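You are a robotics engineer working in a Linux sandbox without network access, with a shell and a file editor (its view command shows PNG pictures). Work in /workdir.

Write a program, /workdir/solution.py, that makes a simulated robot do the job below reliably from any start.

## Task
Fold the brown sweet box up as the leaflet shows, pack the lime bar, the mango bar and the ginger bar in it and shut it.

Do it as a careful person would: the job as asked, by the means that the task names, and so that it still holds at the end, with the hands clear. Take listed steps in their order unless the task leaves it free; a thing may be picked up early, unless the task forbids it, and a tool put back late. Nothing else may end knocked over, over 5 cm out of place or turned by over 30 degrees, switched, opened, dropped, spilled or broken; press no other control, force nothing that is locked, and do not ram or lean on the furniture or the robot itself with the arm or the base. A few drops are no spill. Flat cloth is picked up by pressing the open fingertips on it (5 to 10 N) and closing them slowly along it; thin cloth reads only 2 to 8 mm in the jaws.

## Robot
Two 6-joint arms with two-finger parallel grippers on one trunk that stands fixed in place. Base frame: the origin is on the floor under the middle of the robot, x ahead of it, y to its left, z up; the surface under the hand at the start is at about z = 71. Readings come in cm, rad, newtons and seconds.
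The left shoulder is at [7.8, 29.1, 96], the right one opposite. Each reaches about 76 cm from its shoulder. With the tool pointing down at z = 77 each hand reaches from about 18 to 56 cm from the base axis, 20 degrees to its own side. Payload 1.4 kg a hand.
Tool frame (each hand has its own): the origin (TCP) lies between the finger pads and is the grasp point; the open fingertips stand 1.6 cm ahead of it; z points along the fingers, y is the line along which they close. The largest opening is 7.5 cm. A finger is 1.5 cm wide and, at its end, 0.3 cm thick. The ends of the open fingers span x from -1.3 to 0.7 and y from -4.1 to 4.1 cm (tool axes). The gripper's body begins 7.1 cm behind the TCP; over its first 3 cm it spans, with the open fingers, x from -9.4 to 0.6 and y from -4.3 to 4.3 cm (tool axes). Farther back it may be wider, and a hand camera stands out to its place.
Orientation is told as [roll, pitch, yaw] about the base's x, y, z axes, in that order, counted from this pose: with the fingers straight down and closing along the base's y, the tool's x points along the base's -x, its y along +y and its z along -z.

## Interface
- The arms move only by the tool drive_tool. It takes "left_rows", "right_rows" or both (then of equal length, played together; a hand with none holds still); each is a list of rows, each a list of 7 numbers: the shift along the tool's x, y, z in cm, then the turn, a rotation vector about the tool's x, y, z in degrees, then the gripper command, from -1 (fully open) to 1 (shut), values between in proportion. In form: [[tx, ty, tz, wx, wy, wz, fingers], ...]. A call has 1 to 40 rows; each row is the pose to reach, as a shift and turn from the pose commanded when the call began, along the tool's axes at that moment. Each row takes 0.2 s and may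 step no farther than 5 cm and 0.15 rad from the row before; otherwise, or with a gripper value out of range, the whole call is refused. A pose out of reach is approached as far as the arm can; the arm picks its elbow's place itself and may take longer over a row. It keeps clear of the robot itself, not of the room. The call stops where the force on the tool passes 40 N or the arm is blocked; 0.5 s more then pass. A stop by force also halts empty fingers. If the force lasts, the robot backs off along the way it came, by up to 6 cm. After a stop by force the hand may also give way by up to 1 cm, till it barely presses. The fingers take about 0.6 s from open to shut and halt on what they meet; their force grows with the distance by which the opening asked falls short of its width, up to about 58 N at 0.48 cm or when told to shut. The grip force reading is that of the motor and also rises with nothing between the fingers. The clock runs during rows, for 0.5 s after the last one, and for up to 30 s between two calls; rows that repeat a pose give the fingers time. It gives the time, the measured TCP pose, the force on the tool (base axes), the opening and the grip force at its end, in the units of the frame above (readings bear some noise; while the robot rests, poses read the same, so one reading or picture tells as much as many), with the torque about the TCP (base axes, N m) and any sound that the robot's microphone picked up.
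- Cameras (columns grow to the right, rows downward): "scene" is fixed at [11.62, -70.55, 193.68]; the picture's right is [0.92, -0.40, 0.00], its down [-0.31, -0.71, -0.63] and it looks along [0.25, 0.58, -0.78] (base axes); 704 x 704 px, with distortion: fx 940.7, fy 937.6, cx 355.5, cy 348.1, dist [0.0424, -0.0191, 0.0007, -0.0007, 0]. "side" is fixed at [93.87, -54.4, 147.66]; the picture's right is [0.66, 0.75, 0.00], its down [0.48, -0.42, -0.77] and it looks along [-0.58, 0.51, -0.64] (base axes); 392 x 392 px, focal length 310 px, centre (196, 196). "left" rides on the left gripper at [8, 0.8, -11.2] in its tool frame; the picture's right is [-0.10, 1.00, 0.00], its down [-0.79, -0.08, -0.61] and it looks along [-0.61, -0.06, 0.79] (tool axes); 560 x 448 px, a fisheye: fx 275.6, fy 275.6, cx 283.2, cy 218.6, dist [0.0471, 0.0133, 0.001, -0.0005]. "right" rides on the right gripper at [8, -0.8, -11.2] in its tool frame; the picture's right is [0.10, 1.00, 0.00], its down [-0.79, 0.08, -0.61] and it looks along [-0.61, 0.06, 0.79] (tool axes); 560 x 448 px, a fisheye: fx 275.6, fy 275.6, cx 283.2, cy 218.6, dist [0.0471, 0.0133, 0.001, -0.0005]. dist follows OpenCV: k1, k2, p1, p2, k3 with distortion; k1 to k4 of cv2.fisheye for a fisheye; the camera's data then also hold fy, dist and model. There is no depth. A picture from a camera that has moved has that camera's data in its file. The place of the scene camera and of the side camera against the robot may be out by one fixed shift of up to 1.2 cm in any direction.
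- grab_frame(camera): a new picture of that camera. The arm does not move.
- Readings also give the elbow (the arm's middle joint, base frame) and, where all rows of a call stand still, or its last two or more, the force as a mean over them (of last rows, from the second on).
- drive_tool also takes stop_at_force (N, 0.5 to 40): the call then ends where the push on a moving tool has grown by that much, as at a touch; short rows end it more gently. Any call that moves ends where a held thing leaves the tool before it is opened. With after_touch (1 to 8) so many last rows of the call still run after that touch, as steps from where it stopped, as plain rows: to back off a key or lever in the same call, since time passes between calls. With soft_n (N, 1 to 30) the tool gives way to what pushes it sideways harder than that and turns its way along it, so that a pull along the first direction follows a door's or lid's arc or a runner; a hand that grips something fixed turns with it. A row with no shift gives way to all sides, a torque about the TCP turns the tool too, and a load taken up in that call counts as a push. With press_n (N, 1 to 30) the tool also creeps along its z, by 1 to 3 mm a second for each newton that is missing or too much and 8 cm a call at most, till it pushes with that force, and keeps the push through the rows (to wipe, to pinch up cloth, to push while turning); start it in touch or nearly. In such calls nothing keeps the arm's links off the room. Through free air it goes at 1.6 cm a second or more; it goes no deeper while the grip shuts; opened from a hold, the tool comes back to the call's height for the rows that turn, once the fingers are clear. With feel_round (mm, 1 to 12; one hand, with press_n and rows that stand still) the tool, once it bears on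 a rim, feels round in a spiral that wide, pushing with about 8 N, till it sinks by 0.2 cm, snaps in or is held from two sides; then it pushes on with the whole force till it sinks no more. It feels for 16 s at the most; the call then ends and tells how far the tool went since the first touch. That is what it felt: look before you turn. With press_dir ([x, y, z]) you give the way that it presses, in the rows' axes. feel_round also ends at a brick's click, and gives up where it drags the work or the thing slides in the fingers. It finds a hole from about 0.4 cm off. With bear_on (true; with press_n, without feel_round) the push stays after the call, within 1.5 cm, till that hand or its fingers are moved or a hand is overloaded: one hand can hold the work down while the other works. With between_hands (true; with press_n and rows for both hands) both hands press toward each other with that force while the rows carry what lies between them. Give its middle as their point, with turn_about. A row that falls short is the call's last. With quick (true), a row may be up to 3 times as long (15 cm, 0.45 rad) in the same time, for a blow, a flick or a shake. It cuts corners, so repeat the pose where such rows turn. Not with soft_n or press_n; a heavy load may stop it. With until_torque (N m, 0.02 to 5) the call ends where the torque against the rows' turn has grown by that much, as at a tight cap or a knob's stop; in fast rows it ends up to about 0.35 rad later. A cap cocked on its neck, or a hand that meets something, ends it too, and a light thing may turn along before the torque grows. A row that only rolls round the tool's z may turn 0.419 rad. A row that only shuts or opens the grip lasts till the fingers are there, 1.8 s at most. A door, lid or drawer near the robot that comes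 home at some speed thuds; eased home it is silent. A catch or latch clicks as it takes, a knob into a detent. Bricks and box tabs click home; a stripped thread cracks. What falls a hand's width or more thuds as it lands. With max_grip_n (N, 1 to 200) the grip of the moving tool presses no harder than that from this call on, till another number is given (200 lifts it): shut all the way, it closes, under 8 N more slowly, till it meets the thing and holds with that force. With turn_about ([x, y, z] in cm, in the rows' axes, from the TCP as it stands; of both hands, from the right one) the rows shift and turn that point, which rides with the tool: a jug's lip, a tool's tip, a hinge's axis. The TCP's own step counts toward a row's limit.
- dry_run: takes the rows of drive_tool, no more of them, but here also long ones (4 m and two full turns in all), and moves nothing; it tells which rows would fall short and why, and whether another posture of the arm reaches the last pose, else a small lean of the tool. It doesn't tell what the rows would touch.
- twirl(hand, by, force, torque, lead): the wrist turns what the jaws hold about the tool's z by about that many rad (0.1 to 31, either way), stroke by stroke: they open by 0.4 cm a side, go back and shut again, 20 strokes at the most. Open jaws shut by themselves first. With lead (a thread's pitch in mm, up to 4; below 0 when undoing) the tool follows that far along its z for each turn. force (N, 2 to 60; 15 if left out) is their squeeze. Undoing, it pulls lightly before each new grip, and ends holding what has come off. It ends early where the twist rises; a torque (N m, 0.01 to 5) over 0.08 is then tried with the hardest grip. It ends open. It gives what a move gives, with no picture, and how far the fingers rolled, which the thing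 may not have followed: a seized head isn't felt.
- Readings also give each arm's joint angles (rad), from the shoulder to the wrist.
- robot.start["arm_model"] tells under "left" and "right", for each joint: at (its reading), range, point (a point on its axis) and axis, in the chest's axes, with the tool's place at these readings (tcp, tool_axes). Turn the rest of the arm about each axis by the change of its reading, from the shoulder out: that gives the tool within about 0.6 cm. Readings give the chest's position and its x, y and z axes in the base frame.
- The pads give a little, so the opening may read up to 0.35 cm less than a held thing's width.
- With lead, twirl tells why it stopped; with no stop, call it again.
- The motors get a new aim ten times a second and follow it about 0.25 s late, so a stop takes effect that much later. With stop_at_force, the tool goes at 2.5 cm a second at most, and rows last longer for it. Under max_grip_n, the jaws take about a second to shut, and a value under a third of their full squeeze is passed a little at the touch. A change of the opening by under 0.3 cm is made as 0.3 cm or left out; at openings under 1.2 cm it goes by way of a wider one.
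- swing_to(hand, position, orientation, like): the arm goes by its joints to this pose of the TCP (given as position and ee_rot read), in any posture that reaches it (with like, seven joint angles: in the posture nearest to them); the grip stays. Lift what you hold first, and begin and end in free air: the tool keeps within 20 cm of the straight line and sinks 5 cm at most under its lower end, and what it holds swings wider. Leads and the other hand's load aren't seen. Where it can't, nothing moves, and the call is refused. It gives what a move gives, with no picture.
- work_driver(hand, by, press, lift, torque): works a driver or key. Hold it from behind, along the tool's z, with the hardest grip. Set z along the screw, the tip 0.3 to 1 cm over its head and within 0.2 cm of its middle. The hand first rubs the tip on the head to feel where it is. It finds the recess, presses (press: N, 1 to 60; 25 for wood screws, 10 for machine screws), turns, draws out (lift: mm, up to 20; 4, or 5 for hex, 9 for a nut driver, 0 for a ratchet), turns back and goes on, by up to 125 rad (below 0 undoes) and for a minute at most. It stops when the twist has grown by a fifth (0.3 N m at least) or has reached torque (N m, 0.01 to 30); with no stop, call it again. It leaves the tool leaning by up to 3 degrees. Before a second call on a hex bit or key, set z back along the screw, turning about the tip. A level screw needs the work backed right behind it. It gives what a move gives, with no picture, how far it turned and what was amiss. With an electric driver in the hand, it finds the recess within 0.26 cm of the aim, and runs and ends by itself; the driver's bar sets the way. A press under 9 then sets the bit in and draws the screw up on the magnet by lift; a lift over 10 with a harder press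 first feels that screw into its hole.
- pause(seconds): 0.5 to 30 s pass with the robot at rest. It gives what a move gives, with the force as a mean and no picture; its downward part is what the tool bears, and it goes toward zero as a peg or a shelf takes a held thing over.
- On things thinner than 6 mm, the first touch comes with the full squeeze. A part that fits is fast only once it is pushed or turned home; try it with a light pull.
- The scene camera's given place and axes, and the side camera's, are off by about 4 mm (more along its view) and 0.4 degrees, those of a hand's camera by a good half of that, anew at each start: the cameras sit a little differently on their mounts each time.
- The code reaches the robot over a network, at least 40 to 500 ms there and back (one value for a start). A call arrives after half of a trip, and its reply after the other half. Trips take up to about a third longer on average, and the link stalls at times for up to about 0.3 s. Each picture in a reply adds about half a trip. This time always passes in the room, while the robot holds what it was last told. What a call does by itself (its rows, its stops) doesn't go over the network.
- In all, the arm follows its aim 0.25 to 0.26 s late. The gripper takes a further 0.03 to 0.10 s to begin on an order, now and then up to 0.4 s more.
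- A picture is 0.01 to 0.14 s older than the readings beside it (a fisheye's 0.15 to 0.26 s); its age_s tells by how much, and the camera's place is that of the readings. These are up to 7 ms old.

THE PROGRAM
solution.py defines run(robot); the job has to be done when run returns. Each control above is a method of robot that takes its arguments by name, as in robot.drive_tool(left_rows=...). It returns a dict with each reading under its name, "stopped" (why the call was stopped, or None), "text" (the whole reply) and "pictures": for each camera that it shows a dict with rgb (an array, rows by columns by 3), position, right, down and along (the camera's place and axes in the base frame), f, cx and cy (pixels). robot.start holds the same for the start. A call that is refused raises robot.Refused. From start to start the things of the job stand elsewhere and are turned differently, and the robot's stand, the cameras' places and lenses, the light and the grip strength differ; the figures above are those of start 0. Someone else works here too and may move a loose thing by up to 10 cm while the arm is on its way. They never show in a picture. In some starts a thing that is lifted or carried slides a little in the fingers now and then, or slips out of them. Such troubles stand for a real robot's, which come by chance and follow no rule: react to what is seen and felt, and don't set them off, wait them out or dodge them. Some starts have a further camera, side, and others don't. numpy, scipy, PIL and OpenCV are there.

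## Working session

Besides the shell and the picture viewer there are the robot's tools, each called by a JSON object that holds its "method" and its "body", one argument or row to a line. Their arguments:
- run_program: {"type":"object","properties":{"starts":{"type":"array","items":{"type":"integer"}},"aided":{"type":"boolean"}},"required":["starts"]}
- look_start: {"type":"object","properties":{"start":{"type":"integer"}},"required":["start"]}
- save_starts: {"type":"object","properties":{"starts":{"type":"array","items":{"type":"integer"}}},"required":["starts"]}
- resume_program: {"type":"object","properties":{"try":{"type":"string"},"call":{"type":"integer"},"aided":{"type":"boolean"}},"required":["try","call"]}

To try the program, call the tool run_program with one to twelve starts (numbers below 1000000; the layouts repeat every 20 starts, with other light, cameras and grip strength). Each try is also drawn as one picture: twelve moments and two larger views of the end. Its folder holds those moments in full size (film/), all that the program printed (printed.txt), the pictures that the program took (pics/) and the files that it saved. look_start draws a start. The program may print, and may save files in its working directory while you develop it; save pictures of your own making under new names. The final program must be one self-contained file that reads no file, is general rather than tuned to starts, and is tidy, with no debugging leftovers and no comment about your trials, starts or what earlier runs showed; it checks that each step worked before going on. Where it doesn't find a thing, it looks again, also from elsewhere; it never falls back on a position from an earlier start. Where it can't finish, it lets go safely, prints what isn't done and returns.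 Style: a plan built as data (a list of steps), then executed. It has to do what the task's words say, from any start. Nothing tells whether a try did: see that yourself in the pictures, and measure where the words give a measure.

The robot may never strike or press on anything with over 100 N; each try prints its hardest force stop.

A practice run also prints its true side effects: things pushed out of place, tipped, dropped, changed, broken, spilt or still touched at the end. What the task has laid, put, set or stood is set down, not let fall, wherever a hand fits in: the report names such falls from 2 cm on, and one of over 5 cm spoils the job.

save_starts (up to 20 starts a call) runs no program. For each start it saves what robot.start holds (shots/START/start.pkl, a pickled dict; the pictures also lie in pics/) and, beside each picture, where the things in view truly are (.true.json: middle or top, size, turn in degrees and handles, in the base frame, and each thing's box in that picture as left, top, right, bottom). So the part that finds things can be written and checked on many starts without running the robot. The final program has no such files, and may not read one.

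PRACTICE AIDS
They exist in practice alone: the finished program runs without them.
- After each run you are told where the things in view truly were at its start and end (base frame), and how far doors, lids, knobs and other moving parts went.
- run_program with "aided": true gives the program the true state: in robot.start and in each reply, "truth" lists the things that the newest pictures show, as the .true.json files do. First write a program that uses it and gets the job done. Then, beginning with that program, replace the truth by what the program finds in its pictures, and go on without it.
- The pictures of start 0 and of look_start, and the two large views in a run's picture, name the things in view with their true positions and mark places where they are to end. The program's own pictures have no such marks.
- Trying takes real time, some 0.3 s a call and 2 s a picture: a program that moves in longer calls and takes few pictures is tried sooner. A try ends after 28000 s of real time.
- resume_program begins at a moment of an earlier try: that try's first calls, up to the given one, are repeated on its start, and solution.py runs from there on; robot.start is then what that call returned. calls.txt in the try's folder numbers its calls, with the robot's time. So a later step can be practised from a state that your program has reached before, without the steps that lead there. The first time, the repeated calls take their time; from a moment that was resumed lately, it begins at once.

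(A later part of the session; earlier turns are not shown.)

```bash
cd /workdir && cat src/e_world.py src/f_rig.py
```

```text
# ---------------------------------------------------------------- what is known of the box and the arms

class World:
    """A Kalman filter over the box's place (x, y, z, yaw), its creases and the errors of both arms."""

    CREASES = slice(4, 18)
    ERRORS = {'left': slice(18, 37), 'right': slice(37, 56)}

    def __init__(self, arms):
        self.arms = arms
        self.x = np.r_[46, 14, 72.5, 0, np.zeros(14), arms['left'].errors, arms['right'].errors]
        self.P = np.diag(np.r_[10, 10, 1, 0.5, [0.004] * 14, Arm.SPREAD, Arm.SPREAD] ** 2)
        self.placed, self.locked = False, np.zeros(14, bool)

    @property
    def origin(self):
        return self.x[:3]

    @property
    def yaw(self):
        return np.degrees(self.x[3])

    @property
    def axes(self):
        return turn(EZ, self.yaw)

    def at(self, x, y, z):
        return self.origin + self.axes @ (x, y, z)

    def local(self, point):
        return (point - self.origin) @ self.axes

    def angle(self, panel):
        return np.degrees(self.x[3 + BLANK.index[panel]])

    def doubt(self, panel):
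        k = 3 + BLANK.index[panel]
        return np.degrees(np.sqrt(self.P[k, k]))

    def beyond(self, panel, angle):
        """Whether a crease is known to stand at an angle at least."""
        return self.angle(panel) >= angle and self.doubt(panel) < 6

    def panels(self, changed=()):
        angles = np.r_[0, np.degrees(self.x[self.CREASES])]
        for panel, angle in dict(changed).items():
            angles[BLANK.index[panel]] = angle
        return BLANK.fold(self.axes, self.origin, angles)

    def spot(self, panel, out, along=0.0, changed=()):
        """A point in a panel, counted from the middle of its crease, with the way out there and the inner normal."""
        i = BLANK.index[panel]
        R, t = (part[i] for part in self.panels(changed))
        return R @ (BLANK.pivot[i] + out * BLANK.out[i] + along * BLANK.axis[i]) + t, R @ BLANK.out[i], R[:, 2]

    def rims(self, without=()):
        """Points on the edges of the panels that stand up from the table."""
        R, t = self.panels()
        points = np.einsum('nij,nj->ni', R[BLANK.owner], BLANK.points) + t[BLANK.owner]
        return points[(points[:, 2] > self.origin[2] + 1) & ~np.isin(BLANK.owner, [BLANK.index[name] for name in without])]

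    def top(self):
        """The height of the box's highest corner."""
        return max((outline @ R.T + t)[:, 2].max() for outline, R, t in zip(BLANK.outline, *self.panels()))

    def reset(self, k, value, spread):
        self.x[k] = value
        self.P[k, :] = self.P[:, k] = 0
        self.P[k, k] = spread ** 2

    def expect(self, panel, angle, spread):
        self.reset(3 + BLANK.index[panel], np.radians(angle), np.radians(spread))

    def lock(self, panel, angle):
        self.expect(panel, angle, 0.7)
        self.locked[BLANK.index[panel] - 1] = True

    def stir(self, shift=0.3, yaw=1.5, creases=1.0):
        """Allows for what a touch may have done to the box."""
        folded = (np.abs(self.x[self.CREASES]) > 0.1) & ~self.locked
        spread = np.r_[shift, shift, 0.01, np.radians(yaw), np.radians(np.where(folded, creases, 0.1))]
        self.P[:18, :18] += np.diag(spread ** 2)

    def seen_from(self, hand, x):
        """The box's axes, origin and creases in the axes of a hand's camera."""
        R, t = self.arms[hand].camera(x[self.ERRORS[hand]])
        return R.T @ exp_rot(EZ * x[3]), R.T @ (x[:3] - t), np.r_[0, np.degrees(x[self.CREASES])]

    @staticmethod
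    def between(a, b):
        return np.r_[(b[1] - a[1]) @ a[0], log_rot(a[0].T @ b[0]), np.radians(b[2] - a[2])[1:]]

    def linear(self, hand, x):
        """What a camera should see, how that depends on the state, and what no state explains."""
        seen, H = self.seen_from(hand, x), np.zeros((20, len(x)))
        H[6:, self.CREASES] = np.eye(14)
        for k in np.r_[0:4, self.ERRORS[hand]]:
            H[:, k] = self.between(seen, self.seen_from(hand, x + 1e-5 * (np.arange(len(x)) == k))) / 1e-5
        tips = (np.array([0, 0, 14.0]) - seen[1]) @ seen[0]
        lever = np.eye(20)
        lever[:3, 3:6] = cross(tips, np.eye(3)).T
        noise = lever @ np.diag(np.r_[[0.06] * 3, [0.003] * 3, [0.008] * 14] ** 2) @ lever.T
        return seen, H, noise

    def fit(self, hand, view):
        """Finds the box in a view, near where it should be or else far round there."""
        seen, H, noise = self.linear(hand, self.x)
        best = Fit(view, *seen, H @ self.P @ H.T + 4 * noise).solve() if self.placed else None
        if best is not None and best.share > 0.72:
            return best, False
        P = self.P.copy()
        P[:4, :] = P[:, :4] = 0
        P[:4, :4] = np.diag(np.array([0.8, 0.8, 1.0 if not self.placed else 0.15, 0.05]) ** 2)
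        spread = H @ P @ H.T + 9 * noise
        guess = Fit(view, *seen, spread)
        fits = [Fit(view, *guess.state(np.r_[x, np.zeros(14)]), spread).solve() for x in guess.places()]
        found = max(fits, key=lambda fit: fit.merit)
        if best is None:
            return found, True
        apart = np.linalg.norm(self.between(best.state(), found.state())[:6] * (1, 1, 1, 10, 10, 10))
        return (found, True) if found.merit > best.merit + (4 if apart > 1 else 12) else (best, False)

    def view(self, hand, picture):
        R, t = self.arms[hand].camera(self.x[self.ERRORS[hand]])
        return View(picture, [(part - t) @ R for arm in self.arms.values() for part in arm.parts()])

    def update(self, hand, view):
        """Learns from a view. Tells whether the box was seen in it."""
        fit, moved = self.fit(hand, view)
        if fit.share < (0.62 if moved else 0.5) or fit.seen < (45 if moved else 25):
            return False
        if moved:
            for k, spread in ((0, 10), (1, 10), (3, 0.5)):
                self.reset(k, self.x[k], spread)
        x, prior = self.x.copy(), np.linalg.inv(self.P)
        for _ in range(4 if moved else 2):
            seen, H, noise = self.linear(hand, x)
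            information = np.linalg.solve(np.eye(20) + fit.information @ noise, fit.information)
            P = np.linalg.inv(prior + H.T @ information @ H)
            x = x + P @ (H.T @ information @ self.between(seen, fit.state()) + prior @ (self.x - x))
        self.x, self.P, self.placed = x, (P + P.T) / 2, True
        for name, arm in self.arms.items():
            arm.errors = x[self.ERRORS[name]].copy()
        return True


# ---------------------------------------------------------------- moving and looking

class Rig:
    """Moves the hands in true coordinates and keeps the filter up to date."""

    def __init__(self, robot):
        self.robot = robot
        self.arms = {hand: Arm(robot.start, hand) for hand in HANDS}
        self.world = World(self.arms)
        self.clicks, self.holds, self.view = 0, {}, None

    def take(self, reply):
        for arm in self.arms.values():
            arm.read(reply)
        return reply

    def wait(self, seconds):
        self.take(self.robot.pause(seconds=seconds))

    def picture(self, hand):
        return self.take(self.robot.grab_frame(camera=hand))['pictures'][hand]

    def here(self, hand):
        arm = self.arms[hand]
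        return Way(*arm.aimed()[1:], arm.gap)

    def track(self, arm, ways, speed, spin):
        """The joint commands, openings, expected readings and loads, row by row."""
        true, tip, R = arm.aimed()
        last, rows = (arm.aim + arm.load / STIFFNESS, arm.gap, arm.aim, arm.load), []
        for way in ways:
            count = int(np.linalg.norm(way.tip - tip) / 3) + 1 if way.straight else 1
            spun, gap, load = log_rot(way.R @ R.T), last[1], last[3]
            for s in np.arange(1, count + 1) / count:
                part = Way(tip + s * (way.tip - tip), exp_rot(s * spun) @ R, 0, way.force)
                part.at = part.tip + way.at - way.tip
                true, aim, wanted, miss = arm.plan(part, true if way.straight else arm.seed(way.tip))
                if miss > 0.5:
                    raise Failed(f'the {arm.name} hand cannot reach {np.round(part.tip)}')
                wanted = load + s * (wanted - load)
                goal = (aim + wanted / STIFFNESS, gap + s * (way.gap - gap), aim, wanted)
                rows += self.between(arm, last, goal, speed, spin)
                last = goal
            tip, R = way.tip, way.R
        aim = arm.aim
        for k, row in enumerate(rows):
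            arm.drag, aim = np.clip(arm.drag + (row[2] - aim) / np.radians(0.3), -1, 1), row[2]
            rows[k] = (row[0] + arm.drag * FRICTION - SAG, *row[1:])
        return rows

    @staticmethod
    def between(arm, a, b, speed, spin):
        poses = [arm.chain(a[0] + s * (b[0] - a[0]))[:2] for s in np.linspace(0, 1, 7)]
        steps = [max(np.linalg.norm(p[0] - o[0]) / speed, np.linalg.norm(log_rot(p[1] @ o[1].T)) / spin)
                 for o, p in zip(poses, poses[1:])]
        count = int(6 * max(steps)) + 1
        return [tuple(u + (v - u) * s for u, v in zip(a, b)) for s in np.arange(1, count + 1) / count]

    def send(self, arm, rows, options):
        tip0, R0 = arm.chain(arm.command)[:2]
        sent = []
        for command, gap, _, _ in rows:
            tip, R = arm.chain(command)[:2]
            shift = (tip - TIP * R[:, 2] - tip0 + TIP * R0[:, 2]) @ R0
            grip = np.clip(1 - 2 * gap / OPEN, -1, 1)
            sent.append([float(v) for v in (*shift, *np.degrees(log_rot(R0.T @ R)), grip)])
        reply = self.take(self.robot.drive_tool(**{arm.name + '_rows': sent}, **options))
        self.clicks += str(reply.get('heard', '')).count('click')
        arm.command, arm.gap, arm.aim, arm.load = rows[-1]
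        return reply

    def move(self, hand, ways, speed=3.0, spin=0.11, rest=1, hitches=3, **options):
        """Takes a hand along the ways, going on after so many stops at card leaving a pad. Tells whether it got through."""
        arm = self.arms[hand]
        rows = self.track(arm, ways, speed, spin)
        rows += rows[-1:] * rest
        while rows:
            reply = self.send(arm, rows[:40], options)
            if not reply['stopped'] and not any('out of reach' in key for key in reply):
                rows = rows[40:]
                continue
            self.recover(hand, reply)
            slip = re.search(r'row (\d+).*left the tool', reply['stopped'] or '')
            if not slip or hitches == 0:
                return False
            rows, hitches = rows[min(int(slip[1]), len(rows)) - 1:], hitches - 1
            rows[:1] = self.between(arm, (arm.command, arm.opening, arm.aim, arm.load), rows[0], 1.5, spin)
        return True

    def recover(self, hand, reply):
        """A stop takes the push off both hands. Puts it back on one that holds the box down."""
        other = OTHER[hand]
        self.arms[hand].anchor()
        hold = self.holds.pop(other, None)
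        if hold is None:
            self.arms[other].adrift = True
            return
        if np.linalg.norm(reply[other + '_wrist_force']) < 0.4 * np.linalg.norm(hold.force):
            self.arms[other].anchor()
            self.move(other, [hold.moved(force=(0, 0, 0)), hold], speed=1.0)
        self.holds[other] = hold

    def travel(self, hand, way, over=None):
        """Takes a hand to a pose over the top of the box, or else over a given height above the table."""
        arm, here = self.arms[hand], self.here(hand)
        clear = max(self.world.top(), self.world.origin[2] + 2.6) + 1.5 if over is None else self.world.origin[2] + over
        near = np.linalg.norm((way.tip - here.tip)[:2]) < 2 and np.linalg.norm(log_rot(way.R @ here.R.T)) < 0.2
        if near and not arm.adrift:
            self.move(hand, [way])
            return
        for height in clear + np.arange(0, 13, 3):
            up, above = (w.moved(EZ * max(0, height - w.tip[2]), force=(0, 0, 0)) for w in (here, way))
            a, b = arm.plan(up, arm.aimed()[0])[0], arm.plan(above, arm.seed(above.tip))[0]
            poses = [arm.chain(a + s * (b - a))[:2] for s in np.linspace(0, 1, 12)]
            if min((HAND_POINTS @ R.T + tip)[:, 2].min() for tip, R in poses) + arm.errors[18] > clear - 1.2:
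                break
        above.straight = False
        self.move(hand, [up, above, way], rest=1 + 2 * arm.adrift)
        for _ in range(3):
            if not arm.adrift and np.abs(arm.q - arm.aim).max() < 0.04:
                break
            arm.command, arm.aim, arm.adrift = arm.command + arm.q - arm.aim, arm.q.copy(), False
            self.move(hand, [way])

    def park(self, hand):
        """Takes a hand out of the other's way."""
        arm = self.arms[hand]
        azimuth = 25 * np.sign(arm.points[0, 1])
        tip = np.r_[arm.points[0, :2] + 24 * np.array([cos(azimuth), sin(azimuth)]), 96]
        self.travel(hand, Way(tip, leaning(azimuth, 0, 0), OPEN))

    def choose(self, hand, options, what, coming=None):
        """The best of several (ways to check, bonus, result) that the arm can reach, clear of the other's ways."""
        arm, now, balls = self.arms[hand], self.here(hand).R, self.arms[OTHER[hand]].room(coming)
        best = (-np.inf, None)
        for ways, bonus, result in sorted(options, key=lambda option: -option[1]):
            bonus -= 0.02 * np.linalg.norm(log_rot(ways[0].R @ now.T))
            if 0.15 + bonus > best[0]:
                room = arm.margin(ways, balls)
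                if room > 0.02 and min(room, 0.15) + bonus > best[0]:
                    best = (min(room, 0.15) + bonus, result)
        if best[1] is None:
            raise Failed(f'the {hand} hand cannot reach {what}')
        return best[1]

    def insist(self, hand, way, direction, most):
        """Pushes harder along a direction till the fingertips have got to their place. Gives the way with that push."""
        arm = self.arms[hand]
        for _ in range(3):
            short = (way.tip - arm.pose()[0]) @ direction
            J = direction @ arm.jacobian(arm.q)[:3]
            push = np.clip(way.force @ direction + short / (0.01 * J @ (J / STIFFNESS)), 0, most)
            if short < 0.12 or push < way.force @ direction + 0.2:
                break
            way = way.moved(force=way.force + (push - way.force @ direction) * direction)
            self.move(hand, [way], speed=0.5)
        return way

    def guide(self, hand, ways, most, more=(0, 0, 0), **options):
        """Takes a hand along the ways, adding the push that keeps the fingertips on them. Gives that push."""
        arm, more = self.arms[hand], np.array(more, float)
        for way in ways:
            for _ in range(4):
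                arrived = self.move(hand, [way.moved(force=way.force + more)], **options)
                miss, J = way.tip - arm.pose()[0], arm.jacobian(arm.q)[:3]
                if arrived:
                    before, more = more, more + np.linalg.solve(0.01 * J @ (J / STIFFNESS).T, miss)
                    more /= max(1, np.linalg.norm(more) / most)
                    if np.linalg.norm(miss) < 0.25 or np.linalg.norm(more - before) < 0.2:
                        break
            print('      force', (way.force + more) @ self.world.axes, 'miss', miss @ self.world.axes, end='')  # DEV
            peek(self, hand, 'front wall', 'wall top', 'inner wall', 'left side', 'right side')  # DEV
        return more

    def lift_off(self, hand, height=5.0):
        """Takes the push off a hand where it has got to, so that it drags nothing along, and draws it back."""
        here = Way(*self.arms[hand].pose(), self.arms[hand].gap)
        self.holds.pop(hand, None)
        self.move(hand, [here.moved(0.3 * EZ)], speed=1.5, rest=0)
        self.move(hand, [here.moved(0.3 * EZ - height * here.R[:, 2])], speed=2.0)

    def look(self, hand):
        for _ in range(4):
            before = self.arms[hand].q
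            self.wait(0.5)
            if np.abs(self.arms[hand].q - before).max() < 0.004:
                break
        self.view = self.world.view(hand, self.picture(hand))
        return self.world.update(hand, self.view)

    def measure(self, hand, panel, angle, spread):
        """Looks for a crease's angle near what is expected, and else at any angle."""
        for allowed in (spread, 40):
            self.world.expect(panel, angle, allowed)
            if self.look(hand) and self.world.doubt(panel) < 4:
                return
        self.world.expect(panel, angle, spread)

    def survey(self, hand):
        """Looks for the box from above, from one place after another."""
        arm = self.arms[hand]
        for x, y, height, roll in ((0, 3, 17, 0), (-4, -6, 20, 35), (-4, 10, 20, -35), (-8, 2, 24, 0)):
            middle = self.world.origin + (x, y, 0)
            azimuth = heading(middle - arm.points[0])
            reach = min(np.linalg.norm((middle - arm.points[0])[:2]) - 6, 44)
            tip = np.r_[arm.points[0, :2] + reach * np.array([cos(azimuth), sin(azimuth)]), middle[2] + height]
            tip[2] = max(tip[2], self.world.top() + 3)
            views = [Way(tip, leaning(azimuth, tilt, roll), OPEN) for tilt in (0, 10, 20, 30)]
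            self.travel(hand, self.choose(hand, [([way], -0.03 * k, way) for k, way in enumerate(views)], 'a view of the box'))
            if self.look(hand):
                return
        raise Failed('the box is not to be seen')

    def approach(self, hand, plan, done=lambda: False):
        """Goes to the first way of a plan and looks, till the plan stays the same. Gives it, or None if the job is done."""
        ways = plan()
        for _ in range(5):
            first = ways[0][0]
            self.travel(hand, first)
            if not self.look(hand):
                self.survey(hand)
                first = self.here(hand)
            if done():
                return None
            ways = plan()
            if np.linalg.norm(ways[0][0].tip - first.tip) < 2 and np.linalg.norm(log_rot(ways[0][0].R @ first.R.T)) < 0.15:
                return ways
        raise Failed('the box does not stay where it is seen')

    def achieve(self, hand, plan, act, done, what, tries=4):
        """Repeats an action, planned anew from a fresh look each time, till a look shows that it has worked."""
        for _ in range(tries):
            ways = self.approach(hand, plan, done)
            if ways is None:
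                return
            act(*ways)
            if self.look(hand) and done():
                return
        raise Failed(what)
```

```bash
cd /workdir && cat src/h_pliers.py src/j_slide.py src/k_ears.py
```

```text
# ---------------------------------------------------------------- folding a flap with one hand

CREASE_STIFFNESS = 0.066
PAD_STIFFNESS = 57


def springs_to(fold):
    """The angle at which a crease comes to rest after it was held at this one."""
    return max(0.0, 0.63 * fold - 7)


def fold_for(rest):
    return (rest + 7) / 0.63


class Pliers:
    """One fingertip pins the panel that lies on the table while the other finger folds its flap up and over.

    Points are (u, z) across the crease: u runs from the crease out along the flat flap.
    """

    STEEP = 38

    def __init__(self, world, panel, along, flip):
        i = BLANK.index[panel]
        self.length, self.width, span, middle = FLAPS[panel]
        self.panel, self.out, self.start = panel, world.axes @ BLANK.out[i], max(0.0, world.angle(panel))
        self.origin = world.at(*(BLANK.pivot[i] + (middle + along * span) * BLANK.axis[i]))
        self.flip, self.low = flip, self.start < self.STEEP
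        self.away = max(0, self.out @ unit((self.origin - world.arms['left'].points[0]) * (1, 1, 0)))
        self.edge, self.press = self.face(self.start, 1)[-1, 0], np.interp(self.start, (18, 30, 45), (25, 20, 18))
        self.pin = np.array([-0.35 if self.low else -min(OPEN - 0.7 - self.edge, self.length + 0.5), HALF_CARD])
        self.level = np.degrees(np.interp(self.start, (3, 10), (-0.26, -0.15)) / (self.edge - self.pin[0]))

    def vector(self, u, z):
        return u * self.out + z * EZ

    def face(self, angle, side):
        """Points on the flap's outer (1) or inner (-1) face."""
        radius = np.linspace(0, self.length, 60)[:, None]
        return radius * (cos(angle), sin(angle)) + side * HALF_CARD * np.array([sin(angle), -cos(angle)])

    def resists(self, angle):
        """The force with which the edge springs back."""
        return CREASE_STIFFNESS * self.width * np.clip(angle - self.start, 0, 0.37 * angle + 7) / self.length

    def way(self, tilt, gap, press=0.0, inward=0.0, lift=0.0, slide=0.0, squeeze=0.0):
        closing = self.vector(cos(tilt), sin(tilt))
        inward -= self.away * np.clip(tilt / 20, 0, 1) * (inward + 0.15)
        pin = self.origin + self.vector(*(self.pin + (slide, lift + 0.15 * abs(sin(tilt)))))
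        R = frame(self.vector(sin(tilt), -cos(tilt)), self.flip * closing)
        return Way(pin + (0.15 + gap / 2) * closing, R, max(0.0, gap - squeeze), -press * self.vector(inward, 1), pin)

    def follow(self, arm):
        """Takes the pin to be where it has got to. Gives the tool's tilt."""
        tip, R = arm.pose()
        closing = self.flip * R[:, 1]
        shift = tip - (0.15 + arm.opening / 2) * closing - self.origin
        self.pin[0] = shift @ self.out
        self.origin = self.origin + (shift - self.pin[0] * self.out) * (1, 1, 0)
        return np.degrees(np.arcsin(closing[2]))

    def down(self):
        gap = min(self.edge - self.pin[0] + (0.7 if self.low else 0.9), OPEN)
        over = self.length * sin(min(self.start + 10, 90)) + 1.5
        ways = [self.way(self.level, gap, lift=lift) for lift in (over, 0.8, -0.3)]
        return ways + [self.way(self.level, gap, 12), self.way(self.level, gap, self.press, 0.1)]

    def roll(self, arm, tilt, gap):
        """The flap's edge sticks to the pad and rises as the tool rolls."""
        return self.way(tilt, arm.opening, min(self.press, np.interp(tilt, (15, 33), (25, 21))), 0.2).moved(gap=gap)

    def upright(self, arm):
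        """The closing pad drives the flap upright."""
        gaps = np.linspace(min(self.edge - self.pin[0], arm.opening), 0.35, 8)
        return [self.way(self.level, gap, 20, 0.3, squeeze=0.4) for gap in gaps]

    def overfold(self, start, goal, most_tilt):
        """Drives a steep flap on and presses it down toward the pin."""
        ways = []
        for angle in np.linspace(start, goal, int(abs(goal - start) / 3) + 2):
            outer, inner = self.face(angle, 1) - self.pin, self.face(angle, -1) - self.pin
            tilt = min(max(self.level, 1.1 * (angle - max(self.start, 78))), heading(outer[34]), most_tilt)
            closing, up = (cos(tilt), sin(tilt)), (-sin(tilt), cos(tilt))
            if ways and (inner @ closing).min() < 0.25:
                break
            gap = (outer[34] @ closing if angle > 155 else (outer[outer @ up > -0.1] @ closing).max(initial=0)) - 0.15
            ways.append(self.way(tilt, gap, np.interp(angle, (70, 110), (17, 21)), 0.25))
        return ways

    def release(self, arm):
        tilt = self.follow(arm)
        if self.low:
            return [self.way(tilt, min(self.length + 1.6, OPEN), 12)]
        return [self.way(tilt, arm.opening + 0.6, 18), self.way(tilt / 2, OPEN, 14), self.way(0, OPEN, 10)]

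    def lookout(self):
        """A place from which the flap's edge is seen against the table."""
        return self.way(0, OPEN, lift=6.5, slide=-14 - self.pin[0])


def plan_pliers(rig, panel):
    """The pliers for the most effective stroke that the left arm can reach, and their greatest tilt."""
    world, options = rig.world, []
    rims = world.rims([name for name, below in zip(BLANK.names, BLANK.below[BLANK.index[panel]]) if below])
    for tilt in (40, 37, 34, 31, 28, 25, 22) if world.angle(panel) < Pliers.STEEP else (31, 27, 24, 20):
        for along in (0, -1, 1):
            for flip in (1, -1):
                pliers = Pliers(world, panel, along, flip)
                checks = [pliers.way(-2, 7, 23), pliers.way(tilt, 4.2, 21, 0.2) if pliers.low else pliers.way(tilt, 3, 19, 0.2)]
                if min(way.clearance(rims) for way in checks) > 0.3:
                    options.append((checks, 0.012 * tilt - 0.025 * abs(along), (pliers, tilt)))
    return rig.choose('left', options, 'the ' + panel)


def grip_edge(rig, pliers):
    """Closes on a low flap's edge, which slides the pin into the crease. Tells whether the edge resists."""
    arm = rig.arms['left']
    pliers.level -= np.clip(pliers.follow(arm) - pliers.level, -1.5, 1.5)
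    width, wanted = pliers.edge - 0.2, np.interp(pliers.start, (3, 13), (16, 22))
    for _ in range(4):
        if arm.gap < width + 0.1:
            rig.move('left', [pliers.roll(arm, pliers.level, width + 0.15)], rest=0)
        rig.move('left', [pliers.roll(arm, pliers.level, width - wanted / PAD_STIFFNESS)])
        pliers.follow(arm)
        tell(rig, 'left', pliers.panel, width)  # DEV
        if arm.grip > 0.72 * wanted:
            break
        if pliers.start > 18 and arm.grip < 6 and arm.opening < pliers.edge - 0.5:
            return False
        width = arm.gap + (arm.grip / PAD_STIFFNESS if arm.grip > 1 else -0.05)
    return True


def pry(rig, pliers, goal, most_tilt):
    """Raises a flap that is gripped by its edge while the grip lasts. Gives how far."""
    arm, risen = rig.arms['left'], 0
    most = min(goal - pliers.start, most_tilt - pliers.level)
    while risen < most and arm.grip * (0.4 + sin(pliers.start)) > pliers.resists(pliers.start + risen + 5):
        steps = np.linspace(risen, min(risen + 6, most), 5)[1:]
        if not rig.move('left', [pliers.roll(arm, pliers.level + step, arm.gap) for step in steps], rest=0):
            break
        risen = steps[-1]
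    return pliers.start + risen


def press_over(rig, pliers, goal, most_tilt):
    """Folds a steep flap over to the goal, minding where the pin has slid to. Gives how far."""
    reached = pliers.start
    for angle in (78, 105, goal - 20, goal - 7, goal):
        if angle > reached:
            if not rig.move('left', pliers.overfold(reached, angle, most_tilt), speed=0.6, spin=0.055, rest=2):
                break
            tell(rig, 'left', pliers.panel, angle)  # DEV
            pliers.follow(rig.arms['left'])
            reached = angle
    return reached


def stroke(rig, pliers, goal, most_tilt):
    """Folds a flap as far toward the goal as one stroke can, holds it and lets it go. Gives about how far that was."""
    arm, down = rig.arms['left'], pliers.down()
    rig.move('left', down[:2], max_grip_n=35)
    if not rig.move('left', down[2:], speed=0.8):
        reached = pliers.start
    elif not pliers.low:
        reached = press_over(rig, pliers, goal, most_tilt)
    elif grip_edge(rig, pliers):
        reached = pry(rig, pliers, goal, most_tilt)
    else:
        rig.move('left', pliers.upright(arm), speed=0.6, rest=4)
        reached = np.degrees(np.arccos(min(arm.opening / pliers.length, 1)))
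    tell(rig, 'left', pliers.panel, reached)  # DEV
    rig.wait(4)
    rig.move('left', pliers.release(arm), speed=0.45)
    rig.lift_off('left', pliers.length + 1.5)
    return reached


def fold_flap(rig, panel, least, goal, place):
    """Folds a flap toward the goal, stroke by stroke, till it stays at the least angle."""
    world, most = rig.world, min(goal + 12, 176)

    def done():
        return world.beyond(panel, least)

    for _ in range(12):
        place_box(rig, *place)
        if not rig.approach('left', lambda: [plan_pliers(rig, panel)[0].down()], done):
            return
        pliers, most_tilt = plan_pliers(rig, panel)
        reached = stroke(rig, pliers, goal, most_tilt)
        world.stir(0.5, 2)
        world.expect(panel, 90, 6)
        rig.travel('left', pliers.lookout())
        rig.measure('left', panel, max(pliers.start, springs_to(reached)), 6 if pliers.low else 10)
        if done():
            return
        if reached >= goal:
            goal = min(goal + np.clip(fold_for(least + 3) - fold_for(world.angle(panel)), 0, 8), most)
    raise Failed(f'the {panel} does not stay folded')


# ---------------------------------------------------------------- sliding the box

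def drag_box(rig, x, y):
    """Presses the shut fingers on the base and drags the box to a place."""
    world, arm = rig.world, rig.arms['left']

    def plan():
        point = world.at(np.clip(44 - world.origin[0], -3, 3), 0, HALF_CARD)
        way = Way(point, leaning(heading(point - arm.points[0]), 0, 0), 0)
        return [[way.moved(8 * EZ), way.moved(EZ), way.moved(-0.3 * EZ), way.moved(force=-10 * EZ)]]

    for _ in range(5):
        ways, = rig.approach('left', plan)
        shift = np.r_[(x, y) - world.origin[:2], 0]
        if np.linalg.norm(shift) < 1.3:
            return
        rig.move('left', ways[1:2], max_grip_n=10)
        rig.move('left', ways[2:], speed=0.8)
        before, pull = arm.pose()[0], 2.0
        for _ in range(4):
            rig.move('left', [ways[-1].moved(shift, force=pull * unit(shift) - 10 * EZ)], speed=0.7)
            short = (before + shift - arm.pose()[0]) @ unit(shift)
            if short < 0.4:
                break
            pull += min(1.5 * short, 2)
        world.x[:2] += (arm.pose()[0] - before)[:2]
        rig.lift_off('left')
        world.stir(1.2, 3)
    raise Failed('the blank does not come along')


def slide_box(rig, x, y, yaw):
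    """Takes the box by its near side and slides it to where both hands reach it."""
    world = rig.world

    def plan():
        options = []
        point, out, normal = world.spot('left side', 1.8)
        for flip in (1, -1):
            grasp = Way(point, frame(-out, flip * normal), 0)
            carry = []
            for s in np.linspace(0, 1, 6):
                Q = turn(EZ, s * (yaw - world.yaw))
                middle = world.origin + s * np.array([x - world.origin[0], y - world.origin[1], 0])
                carry.append(Way(middle + Q @ (point - world.origin) + 0.25 * EZ, Q @ grasp.R, 0))
            options.append(([grasp, carry[-1]], 0, [grasp.moved(5 * out, 3.5), grasp.moved(gap=3.5), grasp] + carry))
        return [rig.choose('left', options, 'the near side')]

    for _ in range(4):
        ways, = rig.approach('left', plan)
        if np.hypot(x - world.origin[0], y - world.origin[1]) < 1.2 and abs(yaw - world.yaw) < 4:
            return
        rig.move('left', ways[:2], speed=1.5, max_grip_n=18)
        rig.move('left', ways[2:3], rest=7)
        rig.move('left', ways[3:] + [ways[-1].moved(-0.25 * EZ)], speed=1.0, spin=0.06)
        rig.move('left', [ways[-1].moved(-0.25 * EZ, 3.5)], rest=3)
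        rig.move('left', [ways[-1].moved(-5 * ways[-1].R[:, 2], 3.5)], speed=1.5)
        world.x[[0, 1, 3]] = x, y, np.radians(yaw)
        world.stir(1, 4)
    raise Failed('the box does not come along')


def place_box(rig, x, y, yaw, slack=2.5, twist=7):
    """Brings the box to a place, unless it is near enough."""
    world = rig.world
    if world.origin[0] > x - 1.5 and np.linalg.norm((x, y) - world.origin[:2]) < slack and abs(yaw - world.yaw) < twist:
        return
    if world.beyond('left side', 70):
        slide_box(rig, x, y, yaw)
    else:
        drag_box(rig, x, y)


# ---------------------------------------------------------------- pushing with one hand while the other holds

FINGERS = np.array([(x, y, -h) for h in np.arange(0, 8.1, 0.5) for x in (0.6, -0.8 - h) for y in (-0.3 - 0.23 * h, 0.3 + 0.23 * h)])


def hold_down(rig, hand, y, azimuth, tilt, roll, force):
    """Presses the shut fingers on the middle line of the base, tilted toward an azimuth of the box, and leaves them there."""
    world = rig.world

    def plan():
        point, rims, options = world.at(0, y, HALF_CARD), world.rims(), []
        for more_azimuth in (0, -8, 8, -16, 16, -24, 24):
            for more_tilt in (0, -5, -10):
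                R = leaning(world.yaw + azimuth + more_azimuth, tilt + more_tilt, roll)
                way = Way(point - min(FINGERS[:4] @ R.T, key=lambda corner: corner[2]), R, 0, at=point)
                ways = [way.moved(7 * EZ), way.moved(EZ), way.moved(-0.3 * EZ), way.moved(force=-force / 2 * EZ),
                        way.moved(force=-force * EZ)]
                if way.clearance(rims) > 0.6:
                    options.append((ways[::4], -0.002 * abs(more_azimuth) - 0.006 * abs(more_tilt), ways))
        return [rig.choose(hand, options, 'the base')]

    ways, = rig.approach(hand, plan)
    rig.move(hand, ways[:2], max_grip_n=10)
    if not rig.move(hand, ways[2:], speed=0.8):
        raise Failed(f'the {hand} hand cannot hold the box down')
    rig.holds[hand] = ways[-1]
    where(rig, hand, 'hold')  # DEV


def plan_ear(rig, hand, ear, goal):
    """Ways that bring the shut fingers down behind an ear, push it round and let it go."""
    world, start, side = rig.world, rig.world.angle(ear), ear.split()[0] + ' side'
    radius, top = (4.6 if 'front' in ear else 3.9), world.origin[2] + 4.6
    toward = heading(world.spot(ear, 0)[0] - rig.arms[hand].points[0])
    rims = world.rims([ear])

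    def pushing(R, angle, force=0.0):
        point, _, normal = world.spot(ear, radius, changed={ear: angle})
        tip = np.r_[point[:2], world.origin[2] + np.interp(angle, (0, 90, goal), (1.8, 3.3, 1.3))]
        fingers = tip + FINGERS @ R.T
        height = top + 6 * sin(max(angle, 0)) * cos(world.angle(side))
        reach = ((fingers[fingers[:, 2] < height] - point) @ normal).max() + HALF_CARD
        flat = unit(normal * (1, 1, 0))
        return Way(tip - reach * flat / (flat @ normal), R, 0, force * flat, point), reach

    options = []
    for tilt in (0, 12, 22, 32):
        for roll in range(-105, 106, 15):
            R = leaning(toward, tilt, roll)
            ways, reaches = zip(*(pushing(R, angle) for angle in np.linspace(start - 14, goal, 5)))
            if min(way.clearance(rims) for way in ways) > 0.3:
                options.append((ways, -0.03 * reaches[-1] - 0.03 * np.mean(reaches) - 0.002 * tilt, R))
    R = rig.choose(hand, options, 'the ' + ear)
    first = pushing(R, start - 14)[0]
    push = [pushing(R, angle, np.interp(angle, (start, goal), (0.2, 0.6)))[0] for angle in np.arange(goal, start - 10, -10)[::-1]]
    back = [pushing(R, angle)[0] for angle in np.linspace(goal - 10, springs_to(goal) - 22, 6)]
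    return [first.moved(6 * EZ), first], push, back + [back[-1].moved(6 * EZ)]


def fold_ear(rig, hand, ear):
    world, side, goals = rig.world, ear.split()[0] + ' side', [148]

    def act(down, push, back):
        rig.move(hand, down, speed=1.5, max_grip_n=10)
        rig.move(hand, push, speed=1.0)
        last = rig.insist(hand, push[-1], unit(push[-1].force), 3)
        print('     force', last.force)  # DEV
        peek(rig, hand, ear)  # DEV
        rig.wait(4)
        rig.move(hand, back, speed=1.2)
        world.stir()
        world.expect(ear, springs_to(goals[-1]), 20)
        world.expect(side, world.angle(side) - 1, 4)
        goals.append(goals[-1] + 4)

    rig.achieve(hand, lambda: plan_ear(rig, hand, ear, goals[-1]), act, lambda: world.beyond(ear, 79), f'the {ear} does not stay folded')


def let_go(rig, hand):
    rig.lift_off(hand, 9)
    rig.park(hand)
```

```bash
cd /workdir && cat src/l_front.py src/m_lid.py src/o_shut.py
```

```text
# ---------------------------------------------------------------- the front wall

def brace(rig, hand, push):
    """Lets the hand that holds the box down lean against a push along the box's y."""
    way = rig.holds[hand]
    rig.move(hand, [way.moved(force=way.force - push * rig.world.axes[:, 1])], speed=1.0)


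def facing(world, flip, y, z, tilt, gap=0.0, push=0.0, press=0.0, x=0.0):
    """Fingers that lean toward the lid, the nearer one with its tip at (x, y, z) of the box."""
    closing = world.axes @ (0, cos(tilt), sin(tilt))
    R = frame(world.axes @ (0, sin(tilt), -cos(tilt)), flip * closing)
    return Way(world.at(x, y, z) + gap / 2 * closing, R, gap, world.axes @ (0, push, -press))


def swinging(world, flip, tilt, middle, angle, radius, inward=0.0, onward=0.0):
    """Shut fingers at an angle round a crease of the front, pushing toward it and round it."""
    return facing(world, flip, middle[0] - radius * cos(angle), middle[1] + radius * sin(angle), tilt, 0,
                  inward * cos(angle) + onward * sin(angle), inward * sin(angle) - onward * cos(angle))


def plan_front(rig, strokes, what, tilts=(45, 40, 35)):
    options = [([way for ways in strokes(flip, tilt) for way in ways][::2], -0.004 * abs(tilt - tilts[0]), strokes(flip, tilt))
               for flip in (1, -1) for tilt in tilts]
    return rig.choose('right', options, what)


def watched(rig, ways, **options):  # DEV
    for way in ways:  # DEV
        rig.move('right', [way], **options); where(rig, 'right'); peek(rig, 'right', 'front wall', 'wall top', 'inner wall')  # DEV


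def crease_inner_wall(rig):
    """Pushes the raised inner wall right over, while the front wall, not yet creased, stays down."""
    world = rig.world

    def strokes(flip, tilt):
        def round_crease(*step):
            return swinging(world, flip, tilt, (-12.55, 0.4), *step)

        start = world.angle('inner wall')
        arc = [(30, 3.2, 0, 0.5), (55, 3.0, 0, 1.5), (80, 2.9, 0.3, 2), (105, 2.9, 0.3, 2), (130, 2.9, 0.3, 2), (150, 2.9, 0.3, 2)]
        push = [round_crease(*step) for step in arc if step[0] > start - 8]
        _, y, _ = world.local(world.spot('inner wall', 5.0)[0])
        low = 1.0 if start < 45 else 2.5
        down = [facing(world, flip, min(y, -13) - 1.5, z, tilt) for z in (8, low)]
        under = [facing(world, flip, -15.6, low, tilt)] * int(start < 45)
        return down, under + push, [round_crease(angle, 3) for angle in (125, 95, 65)] + [facing(world, flip, -17, 9, tilt)]

    def act(down, push, back):
        brace(rig, 'left', 2)
        rig.move('right', down, speed=1.5, max_grip_n=10)
        watched(rig, push, speed=0.8)
        rig.wait(4)
        rig.move('right', back, speed=1.2)
        world.stir(0.5)
        world.expect('inner wall', 85, 15)

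    rig.achieve('right', lambda: plan_front(rig, strokes, 'the inner wall'), act, lambda: world.beyond('inner wall', 72),
                'the inner wall does not stay folded', 2)


def crease_front_wall(rig):
    """Takes the upright inner wall by its faces and lifts it till the front wall's crease gives."""
    world = rig.world

    def strokes(flip, tilt):
        def holding(angle, gap, up=0.0):
            lean = tilt - 0.15 * angle
            y, z = -7.15 - 5.4 * cos(angle) - 2.2 * sin(lean), 5.4 * sin(angle) + 2.2 * cos(lean)
            return facing(world, flip, y - gap / 2 * cos(lean), z - gap / 2 * sin(lean), lean, gap, up * sin(angle), -up * cos(angle), -2.5)

        start = world.angle('front wall')
        around = holding(start, 4.0)
        over = around.moved(-6 * around.R[:, 2])
        return [over, around], [holding(angle, 0, np.interp(angle, (start, 20), (0, 3))) for angle in np.linspace(start, 36, 6)]

    def act(down, lift):
        brace(rig, 'left', 0)
        rig.move('right', down, speed=1.5, max_grip_n=20)
        rig.move('right', lift[:1], rest=6)
        watched(rig, lift, speed=0.6)
        rig.insist('right', lift[-1], unit(lift[-1].force), 8)
        where(rig, 'right'); peek(rig, 'right', 'front wall', 'wall top', 'inner wall')  # DEV
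        rig.wait(4)
        rig.move('right', lift[3:4], speed=0.8)
        rig.move('right', [Way(*rig.arms['right'].pose(), 4.5)], rest=3)
        rig.lift_off('right', 6.5)
        world.stir(0.5)
        world.expect('front wall', 18, 10)
        world.expect('inner wall', 65, 12)

    rig.achieve('right', lambda: plan_front(rig, strokes, 'the inner wall', (0, 5, 10)), act, lambda: world.beyond('front wall', 11),
                'the front wall does not come up', 2)


def raise_front(rig):
    """Pushes the shut fingers under the corner of the creased front wall and swings it upright."""
    world = rig.world

    def strokes(flip, tilt):
        start = world.angle('front wall')
        arc = [(8, 5.6, 0.5, 0), (15, 5.0, 1.5, 1), (30, 4.8, 1.5, 2), (50, 4.4, 0.5, 2.5), (70, 4.0, 0, 2.5), (86, 3.8, 0, 2.5)]
        push = [swinging(world, flip, tilt, (-7.45, 0), *step) for step in arc if step[0] > start - 22]
        low = world.local(push[0].tip)[2]
        outer = min(world.local(world.spot('inner wall', out)[0])[1] for out in (0, 5))
        down = [facing(world, flip, outer - 1.5, z, tilt) for z in (8, low)]
        return down, push, [facing(world, flip, y, z, tilt) for y, z in ((-9.5, 3), (-13, 3), (-15, 10))]

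    def act(down, push, back):
        brace(rig, 'left', 2.5)
        rig.move('right', down, speed=1.5, max_grip_n=10)
        watched(rig, push, speed=0.8)
        rig.wait(4)
        rig.move('right', back, speed=1.2)
        world.stir(0.5)
        world.expect('front wall', 46, 12)
        world.expect('inner wall', world.angle('inner wall'), 8)

    rig.achieve('right', lambda: plan_front(rig, strokes, 'the front wall'), act, lambda: world.beyond('front wall', 35),
                'the front wall does not stay up', 2)


def roll_front(rig):
    """One finger stands the front wall up while the other rolls the inner wall over the ears; then they pinch them."""
    world = rig.world

    def strokes(flip, tilt):
        def behind(angle, radius, lean, gap, push, press):
            y, z = -7.15 - radius * cos(angle) - 0.15 * sin(angle), radius * sin(angle) - 0.15 * cos(angle)
            return facing(world, flip, y, z, lean, gap, push, press)

        point, _, normal = world.spot('inner wall', 3.1)
        _, y, z = world.local(point - 1.5 * normal)
        first = facing(world, flip, y - 3.9 * cos(tilt), z - 3.9 * sin(tilt), tilt, 3.9)
        up = [behind(angle, 4.2, tilt, 3.9, 1.8, 0) for angle in np.linspace(world.angle('front wall') + 12, 83, 3)]
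        roll = [(83, 3.4, tilt, 3.9, 1.5, 2.5), (82, 2.7, tilt, 4.0, 1, 5), (82, 2.0, 38, 3.9, 0.5, 7), (85, 1.9, 28, 3.2, 0.5, 7),
                (88, 1.8, 17, 2.3, 1, 6), (90, 1.7, 8, 1.6, 1, 4), (90, 1.6, 0, 1.1, 1, 2)]
        return [first.moved(4 * EZ), first], up, [behind(*step) for step in roll]

    down, up, roll = rig.approach('right', lambda: plan_front(rig, strokes, 'the inner wall'))
    rig.move('right', down, speed=1.5, max_grip_n=30)
    more = rig.guide('right', up, 4, speed=0.8)
    more = rig.guide('right', roll, 10, more, speed=0.8, spin=0.06)
    rig.last = roll[-1]


# ---------------------------------------------------------------- the lid

LID_LENGTH = 13.3


def lift_lid(rig):
    """Takes the near wing by its faces and swings the lid up by it till the back wall's crease gives."""
    world = rig.world

    def holding(flip, lean, angle, gap=0.0, lift=0.0):
        point, out, normal = world.spot('left lid wing', 1.4, 1.0, {'back wall': angle})
        _, along, up = world.spot('lid', 0, changed={'back wall': angle})
        return Way(point, frame(-out * cos(lean) - along * sin(lean), flip * normal), gap, lift * up)

    def plan():
        start, options = world.angle('back wall'), []
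        for flip in (1, -1):
            for lean in (28, 20, 12):
                around = holding(flip, lean, start, 3.5)
                lift = [holding(flip, lean, angle, 0, np.interp(angle, (start, start + 20), (0, 2.3))) for angle in np.linspace(start, 44, 9)]
                if around.clearance(world.rims(['left lid wing'])) > 0.2:
                    options.append((lift[::4], 0.003 * lean, ([around.moved(-6 * around.R[:, 2]), around], lift)))
        return rig.choose('left', options, 'the lid')

    def act(down, lift):
        rig.move('left', down, speed=1.5, max_grip_n=18)
        rig.move('left', lift[:1], rest=6)
        rig.move('left', lift[1:], speed=0.8, spin=0.06)
        rig.wait(4)
        rig.move('left', [way.moved(force=(0, 0, 0)) for way in lift[-2:4:-1]], speed=1.0, spin=0.06)
        rig.move('left', [Way(*rig.arms['left'].pose(), 3.5)], rest=3)
        rig.lift_off('left', 6)
        world.stir(0.5)
        world.expect('back wall', 19, 8)
        world.expect('lid', 0, 6)

    rig.achieve('left', plan, act, lambda: world.beyond('back wall', 13), 'the lid does not come up', 3)


def behind_lid(world, R, gap, back, lid, radius, push=0.0):
    """The upper fingertip on the lid as it stands at these angles; an open lower one stays behind the back wall."""
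    lower = -gap * R[:, 1] * np.sign(R[2, 1])
    if gap > 0 and lid > 20:
        radius = min(radius, (lower @ world.axes[:, 1] - 0.1) / sin(lid))
    point, out, normal = world.spot('lid', radius, changed={'back wall': back, 'lid': lid})
    fingers = FINGERS @ R.T
    reach = (fingers[fingers @ out < LID_LENGTH - radius] @ normal).max() + HALF_CARD
    return Way(point - reach * normal + lower / 2, R, gap, push * normal, point)


def plan_lid(rig, arc, gap=0.0):
    """Ways that bring the left fingers behind the lid, and push it along an arc of (back wall, lid, radius, push)."""
    world, options = rig.world, []
    back, lid = world.angle('back wall'), world.angle('lid')
    edge, _, normal = world.spot('lid', LID_LENGTH)
    for tilt in (38, 33) if gap else (48, 42, 36):
        for azimuth in (-90, -75, -60):
            for roll in (-90,) if gap else (-135, -110, -90):
                R = leaning(world.yaw + azimuth, tilt, roll)
                near = behind_lid(world, R, gap, back, lid, 12).moved(-1.2 * normal)
                far = near.moved(max(0, (edge - near.at) @ world.axes[:, 1] + 1.8) * world.axes[:, 1] + EZ)
                push = [behind_lid(world, R, gap, *step) for step in arc if step[0] + step[1] > back + lid + 5 or step is arc[-1]]
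                if (np.vstack([FINGERS, HAND_POINTS[2:]]) @ R.T + near.tip)[:, 2].min() > world.origin[2] + 0.8:
                    options.append(([far, near] + push[::2], 0.003 * tilt - 0.001 * azimuth - 0.0005 * abs(roll + 90), ([far, near], push)))
    return rig.choose('left', options, 'the lid')


def raise_back(rig):
    """Pushes the lid from behind till the back wall stands and the lid's own crease has given."""
    world = rig.world
    arc = [(25, 0, 11.5, 0.5), (37, 0, 10.5, 1), (50, 2, 9, 1.5), (65, 4, 8, 2.5), (78, 6, 7.5, 3), (90, 10, 7.5, 3.5), (90, 25, 7.5, 3.5)]

    def act(down, push):
        rig.move('left', down, speed=1.5, max_grip_n=10)
        rig.move('left', push, speed=1.0)
        peek(rig, 'right', 'back wall', 'lid')  # DEV
        rig.wait(4)
        rig.move('left', [way.moved(force=(0, 0, 0)) for way in push[::-1]] + down[::-1], speed=1.5)
        world.stir(0.5)
        world.expect('back wall', 46, 8)
        world.expect('lid', 10, 8)

    rig.achieve('left', lambda: plan_lid(rig, arc), act, lambda: world.beyond('back wall', 38), 'the back wall does not stay up', 2)


# ---------------------------------------------------------------- shutting the box

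TUCKED = 106


def show(rig, hand):  # DEV
    where(rig, hand); rig.picture('right'); rig.wait(0.5); b = truth_of(rig).get(''); print('', b and (b['centre'][:2], b.get('tilt')), end=''); peek(rig, 'right', 'back wall', 'lid', 'lid flap')  # DEV


def on_flap(world, R, lid, flap, push=0.0):
    """Shut fingertips on the outer face of the lid's flap."""
    point, _, normal = world.spot('lid flap', 2.9, changed={'lid': lid, 'lid flap': flap})
    return Way(point - 0.35 * normal, R, 0, push * normal)


def tuck_in(rig):
    """The left hand lowers the lid and backs the box up, while the right one pushes the flap in behind the front wall."""
    world = rig.world
    arc = [(58, 12, 11.5, 0.6), (72, 15, 10.5, 1), (86, 20, 9.5, 1.5), (90, 35, 8, 1.8), (90, 50, 6.2, 2.2), (90, 62, 6, 2.4)]

    def strokes(flip, tilt):
        return [[facing(world, flip, y, z, tilt) for y, z in ((-10, 6), (-7.7, 3.5), (-11, 4), (-11, 10), (-5.7, 5.5))]]

    ways, = rig.approach('right', lambda: plan_front(rig, strokes, 'the front wall'))
    rig.move('right', ways[1:2], speed=1.0, max_grip_n=10)
    down, push = rig.approach('left', lambda: plan_lid(rig, arc, OPEN))
    rig.move('left', down, speed=1.5)
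    rig.move('left', push, speed=1.0); show(rig, 'left')
    left = rig.guide('left', push[-1:], 2, speed=0.8); show(rig, 'left')
    rig.move('right', ways[2:4], speed=1.5)
    world.stir(0.3, 1)
    world.expect('back wall', 89, 1)
    world.expect('lid', 63, 6)
    rig.look('right')
    lid, rest, right = world.angle('lid'), world.angle('lid flap'), np.zeros(3)
    rig.move('right', [on_flap(world, ways[0].R, lid, rest - 25)], speed=1.2)
    steps = [(lid, flap) for flap in np.linspace(rest + 5, TUCKED, 5)] + [(lid, TUCKED) for lid in np.linspace(lid, 74.5, 5)[1:]]
    for lid, flap in steps:
        force = min(flap - rest, 38) / 6
        right = rig.guide('right', [on_flap(world, ways[0].R, lid, flap, force)], 4, right, speed=0.7); show(rig, 'right')
        hold = behind_lid(world, push[0].R, OPEN, 89, lid, 9, 2.4)
        left = rig.guide('left', [hold.moved(force=hold.force - 0.6 * force * world.axes[:, 1])], 4, left, speed=0.7); show(rig, 'left')
    hold = behind_lid(world, push[0].R, OPEN, 89, 79, 9, 4)
    left = rig.guide('left', [hold.moved(force=hold.force - 3 * world.axes[:, 1])], 5, left, speed=0.7); show(rig, 'left')
    rig.move('left', [hold], speed=1.0)
    here = Way(*rig.arms['right'].pose(), 0)
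    rig.move('right', [here.moved(-height * here.R[:, 2]) for height in (1, 5)], speed=1.0); show(rig, 'right')
    rig.lift_off('left', 7); show(rig, 'left')
    world.stir(0.5, 2)
    world.expect('back wall', 86, 1.5)
    world.expect('lid flap', 97, 4)
    rig.measure('right', 'lid', 81, 6)
    rig.park('left')


def press_lid(rig):
    world = rig.world

    def strokes(flip, tilt):
        point = world.local(world.spot('lid', 11.8)[0])
        return [[facing(world, flip, point[1], point[2] + 2.5, tilt), facing(world, flip, -4.4, 5.0, tilt, press=2)]]

    ways, = rig.approach('right', lambda: plan_front(rig, strokes, 'the lid'))
    rig.move('right', ways, speed=0.8); show(rig, 'right')
    for _ in range(3):
        ways[-1] = rig.insist('right', ways[-1], -EZ, 12); print(ways[-1].force, end=''); show(rig, 'right')
    rig.wait(4)
    rig.lift_off('right', 6); show(rig, 'right')
    rig.wait(20); show(rig, 'right')
    world.expect('lid flap', 88, 2)
    rig.measure('right', 'lid', 92, 5)
```

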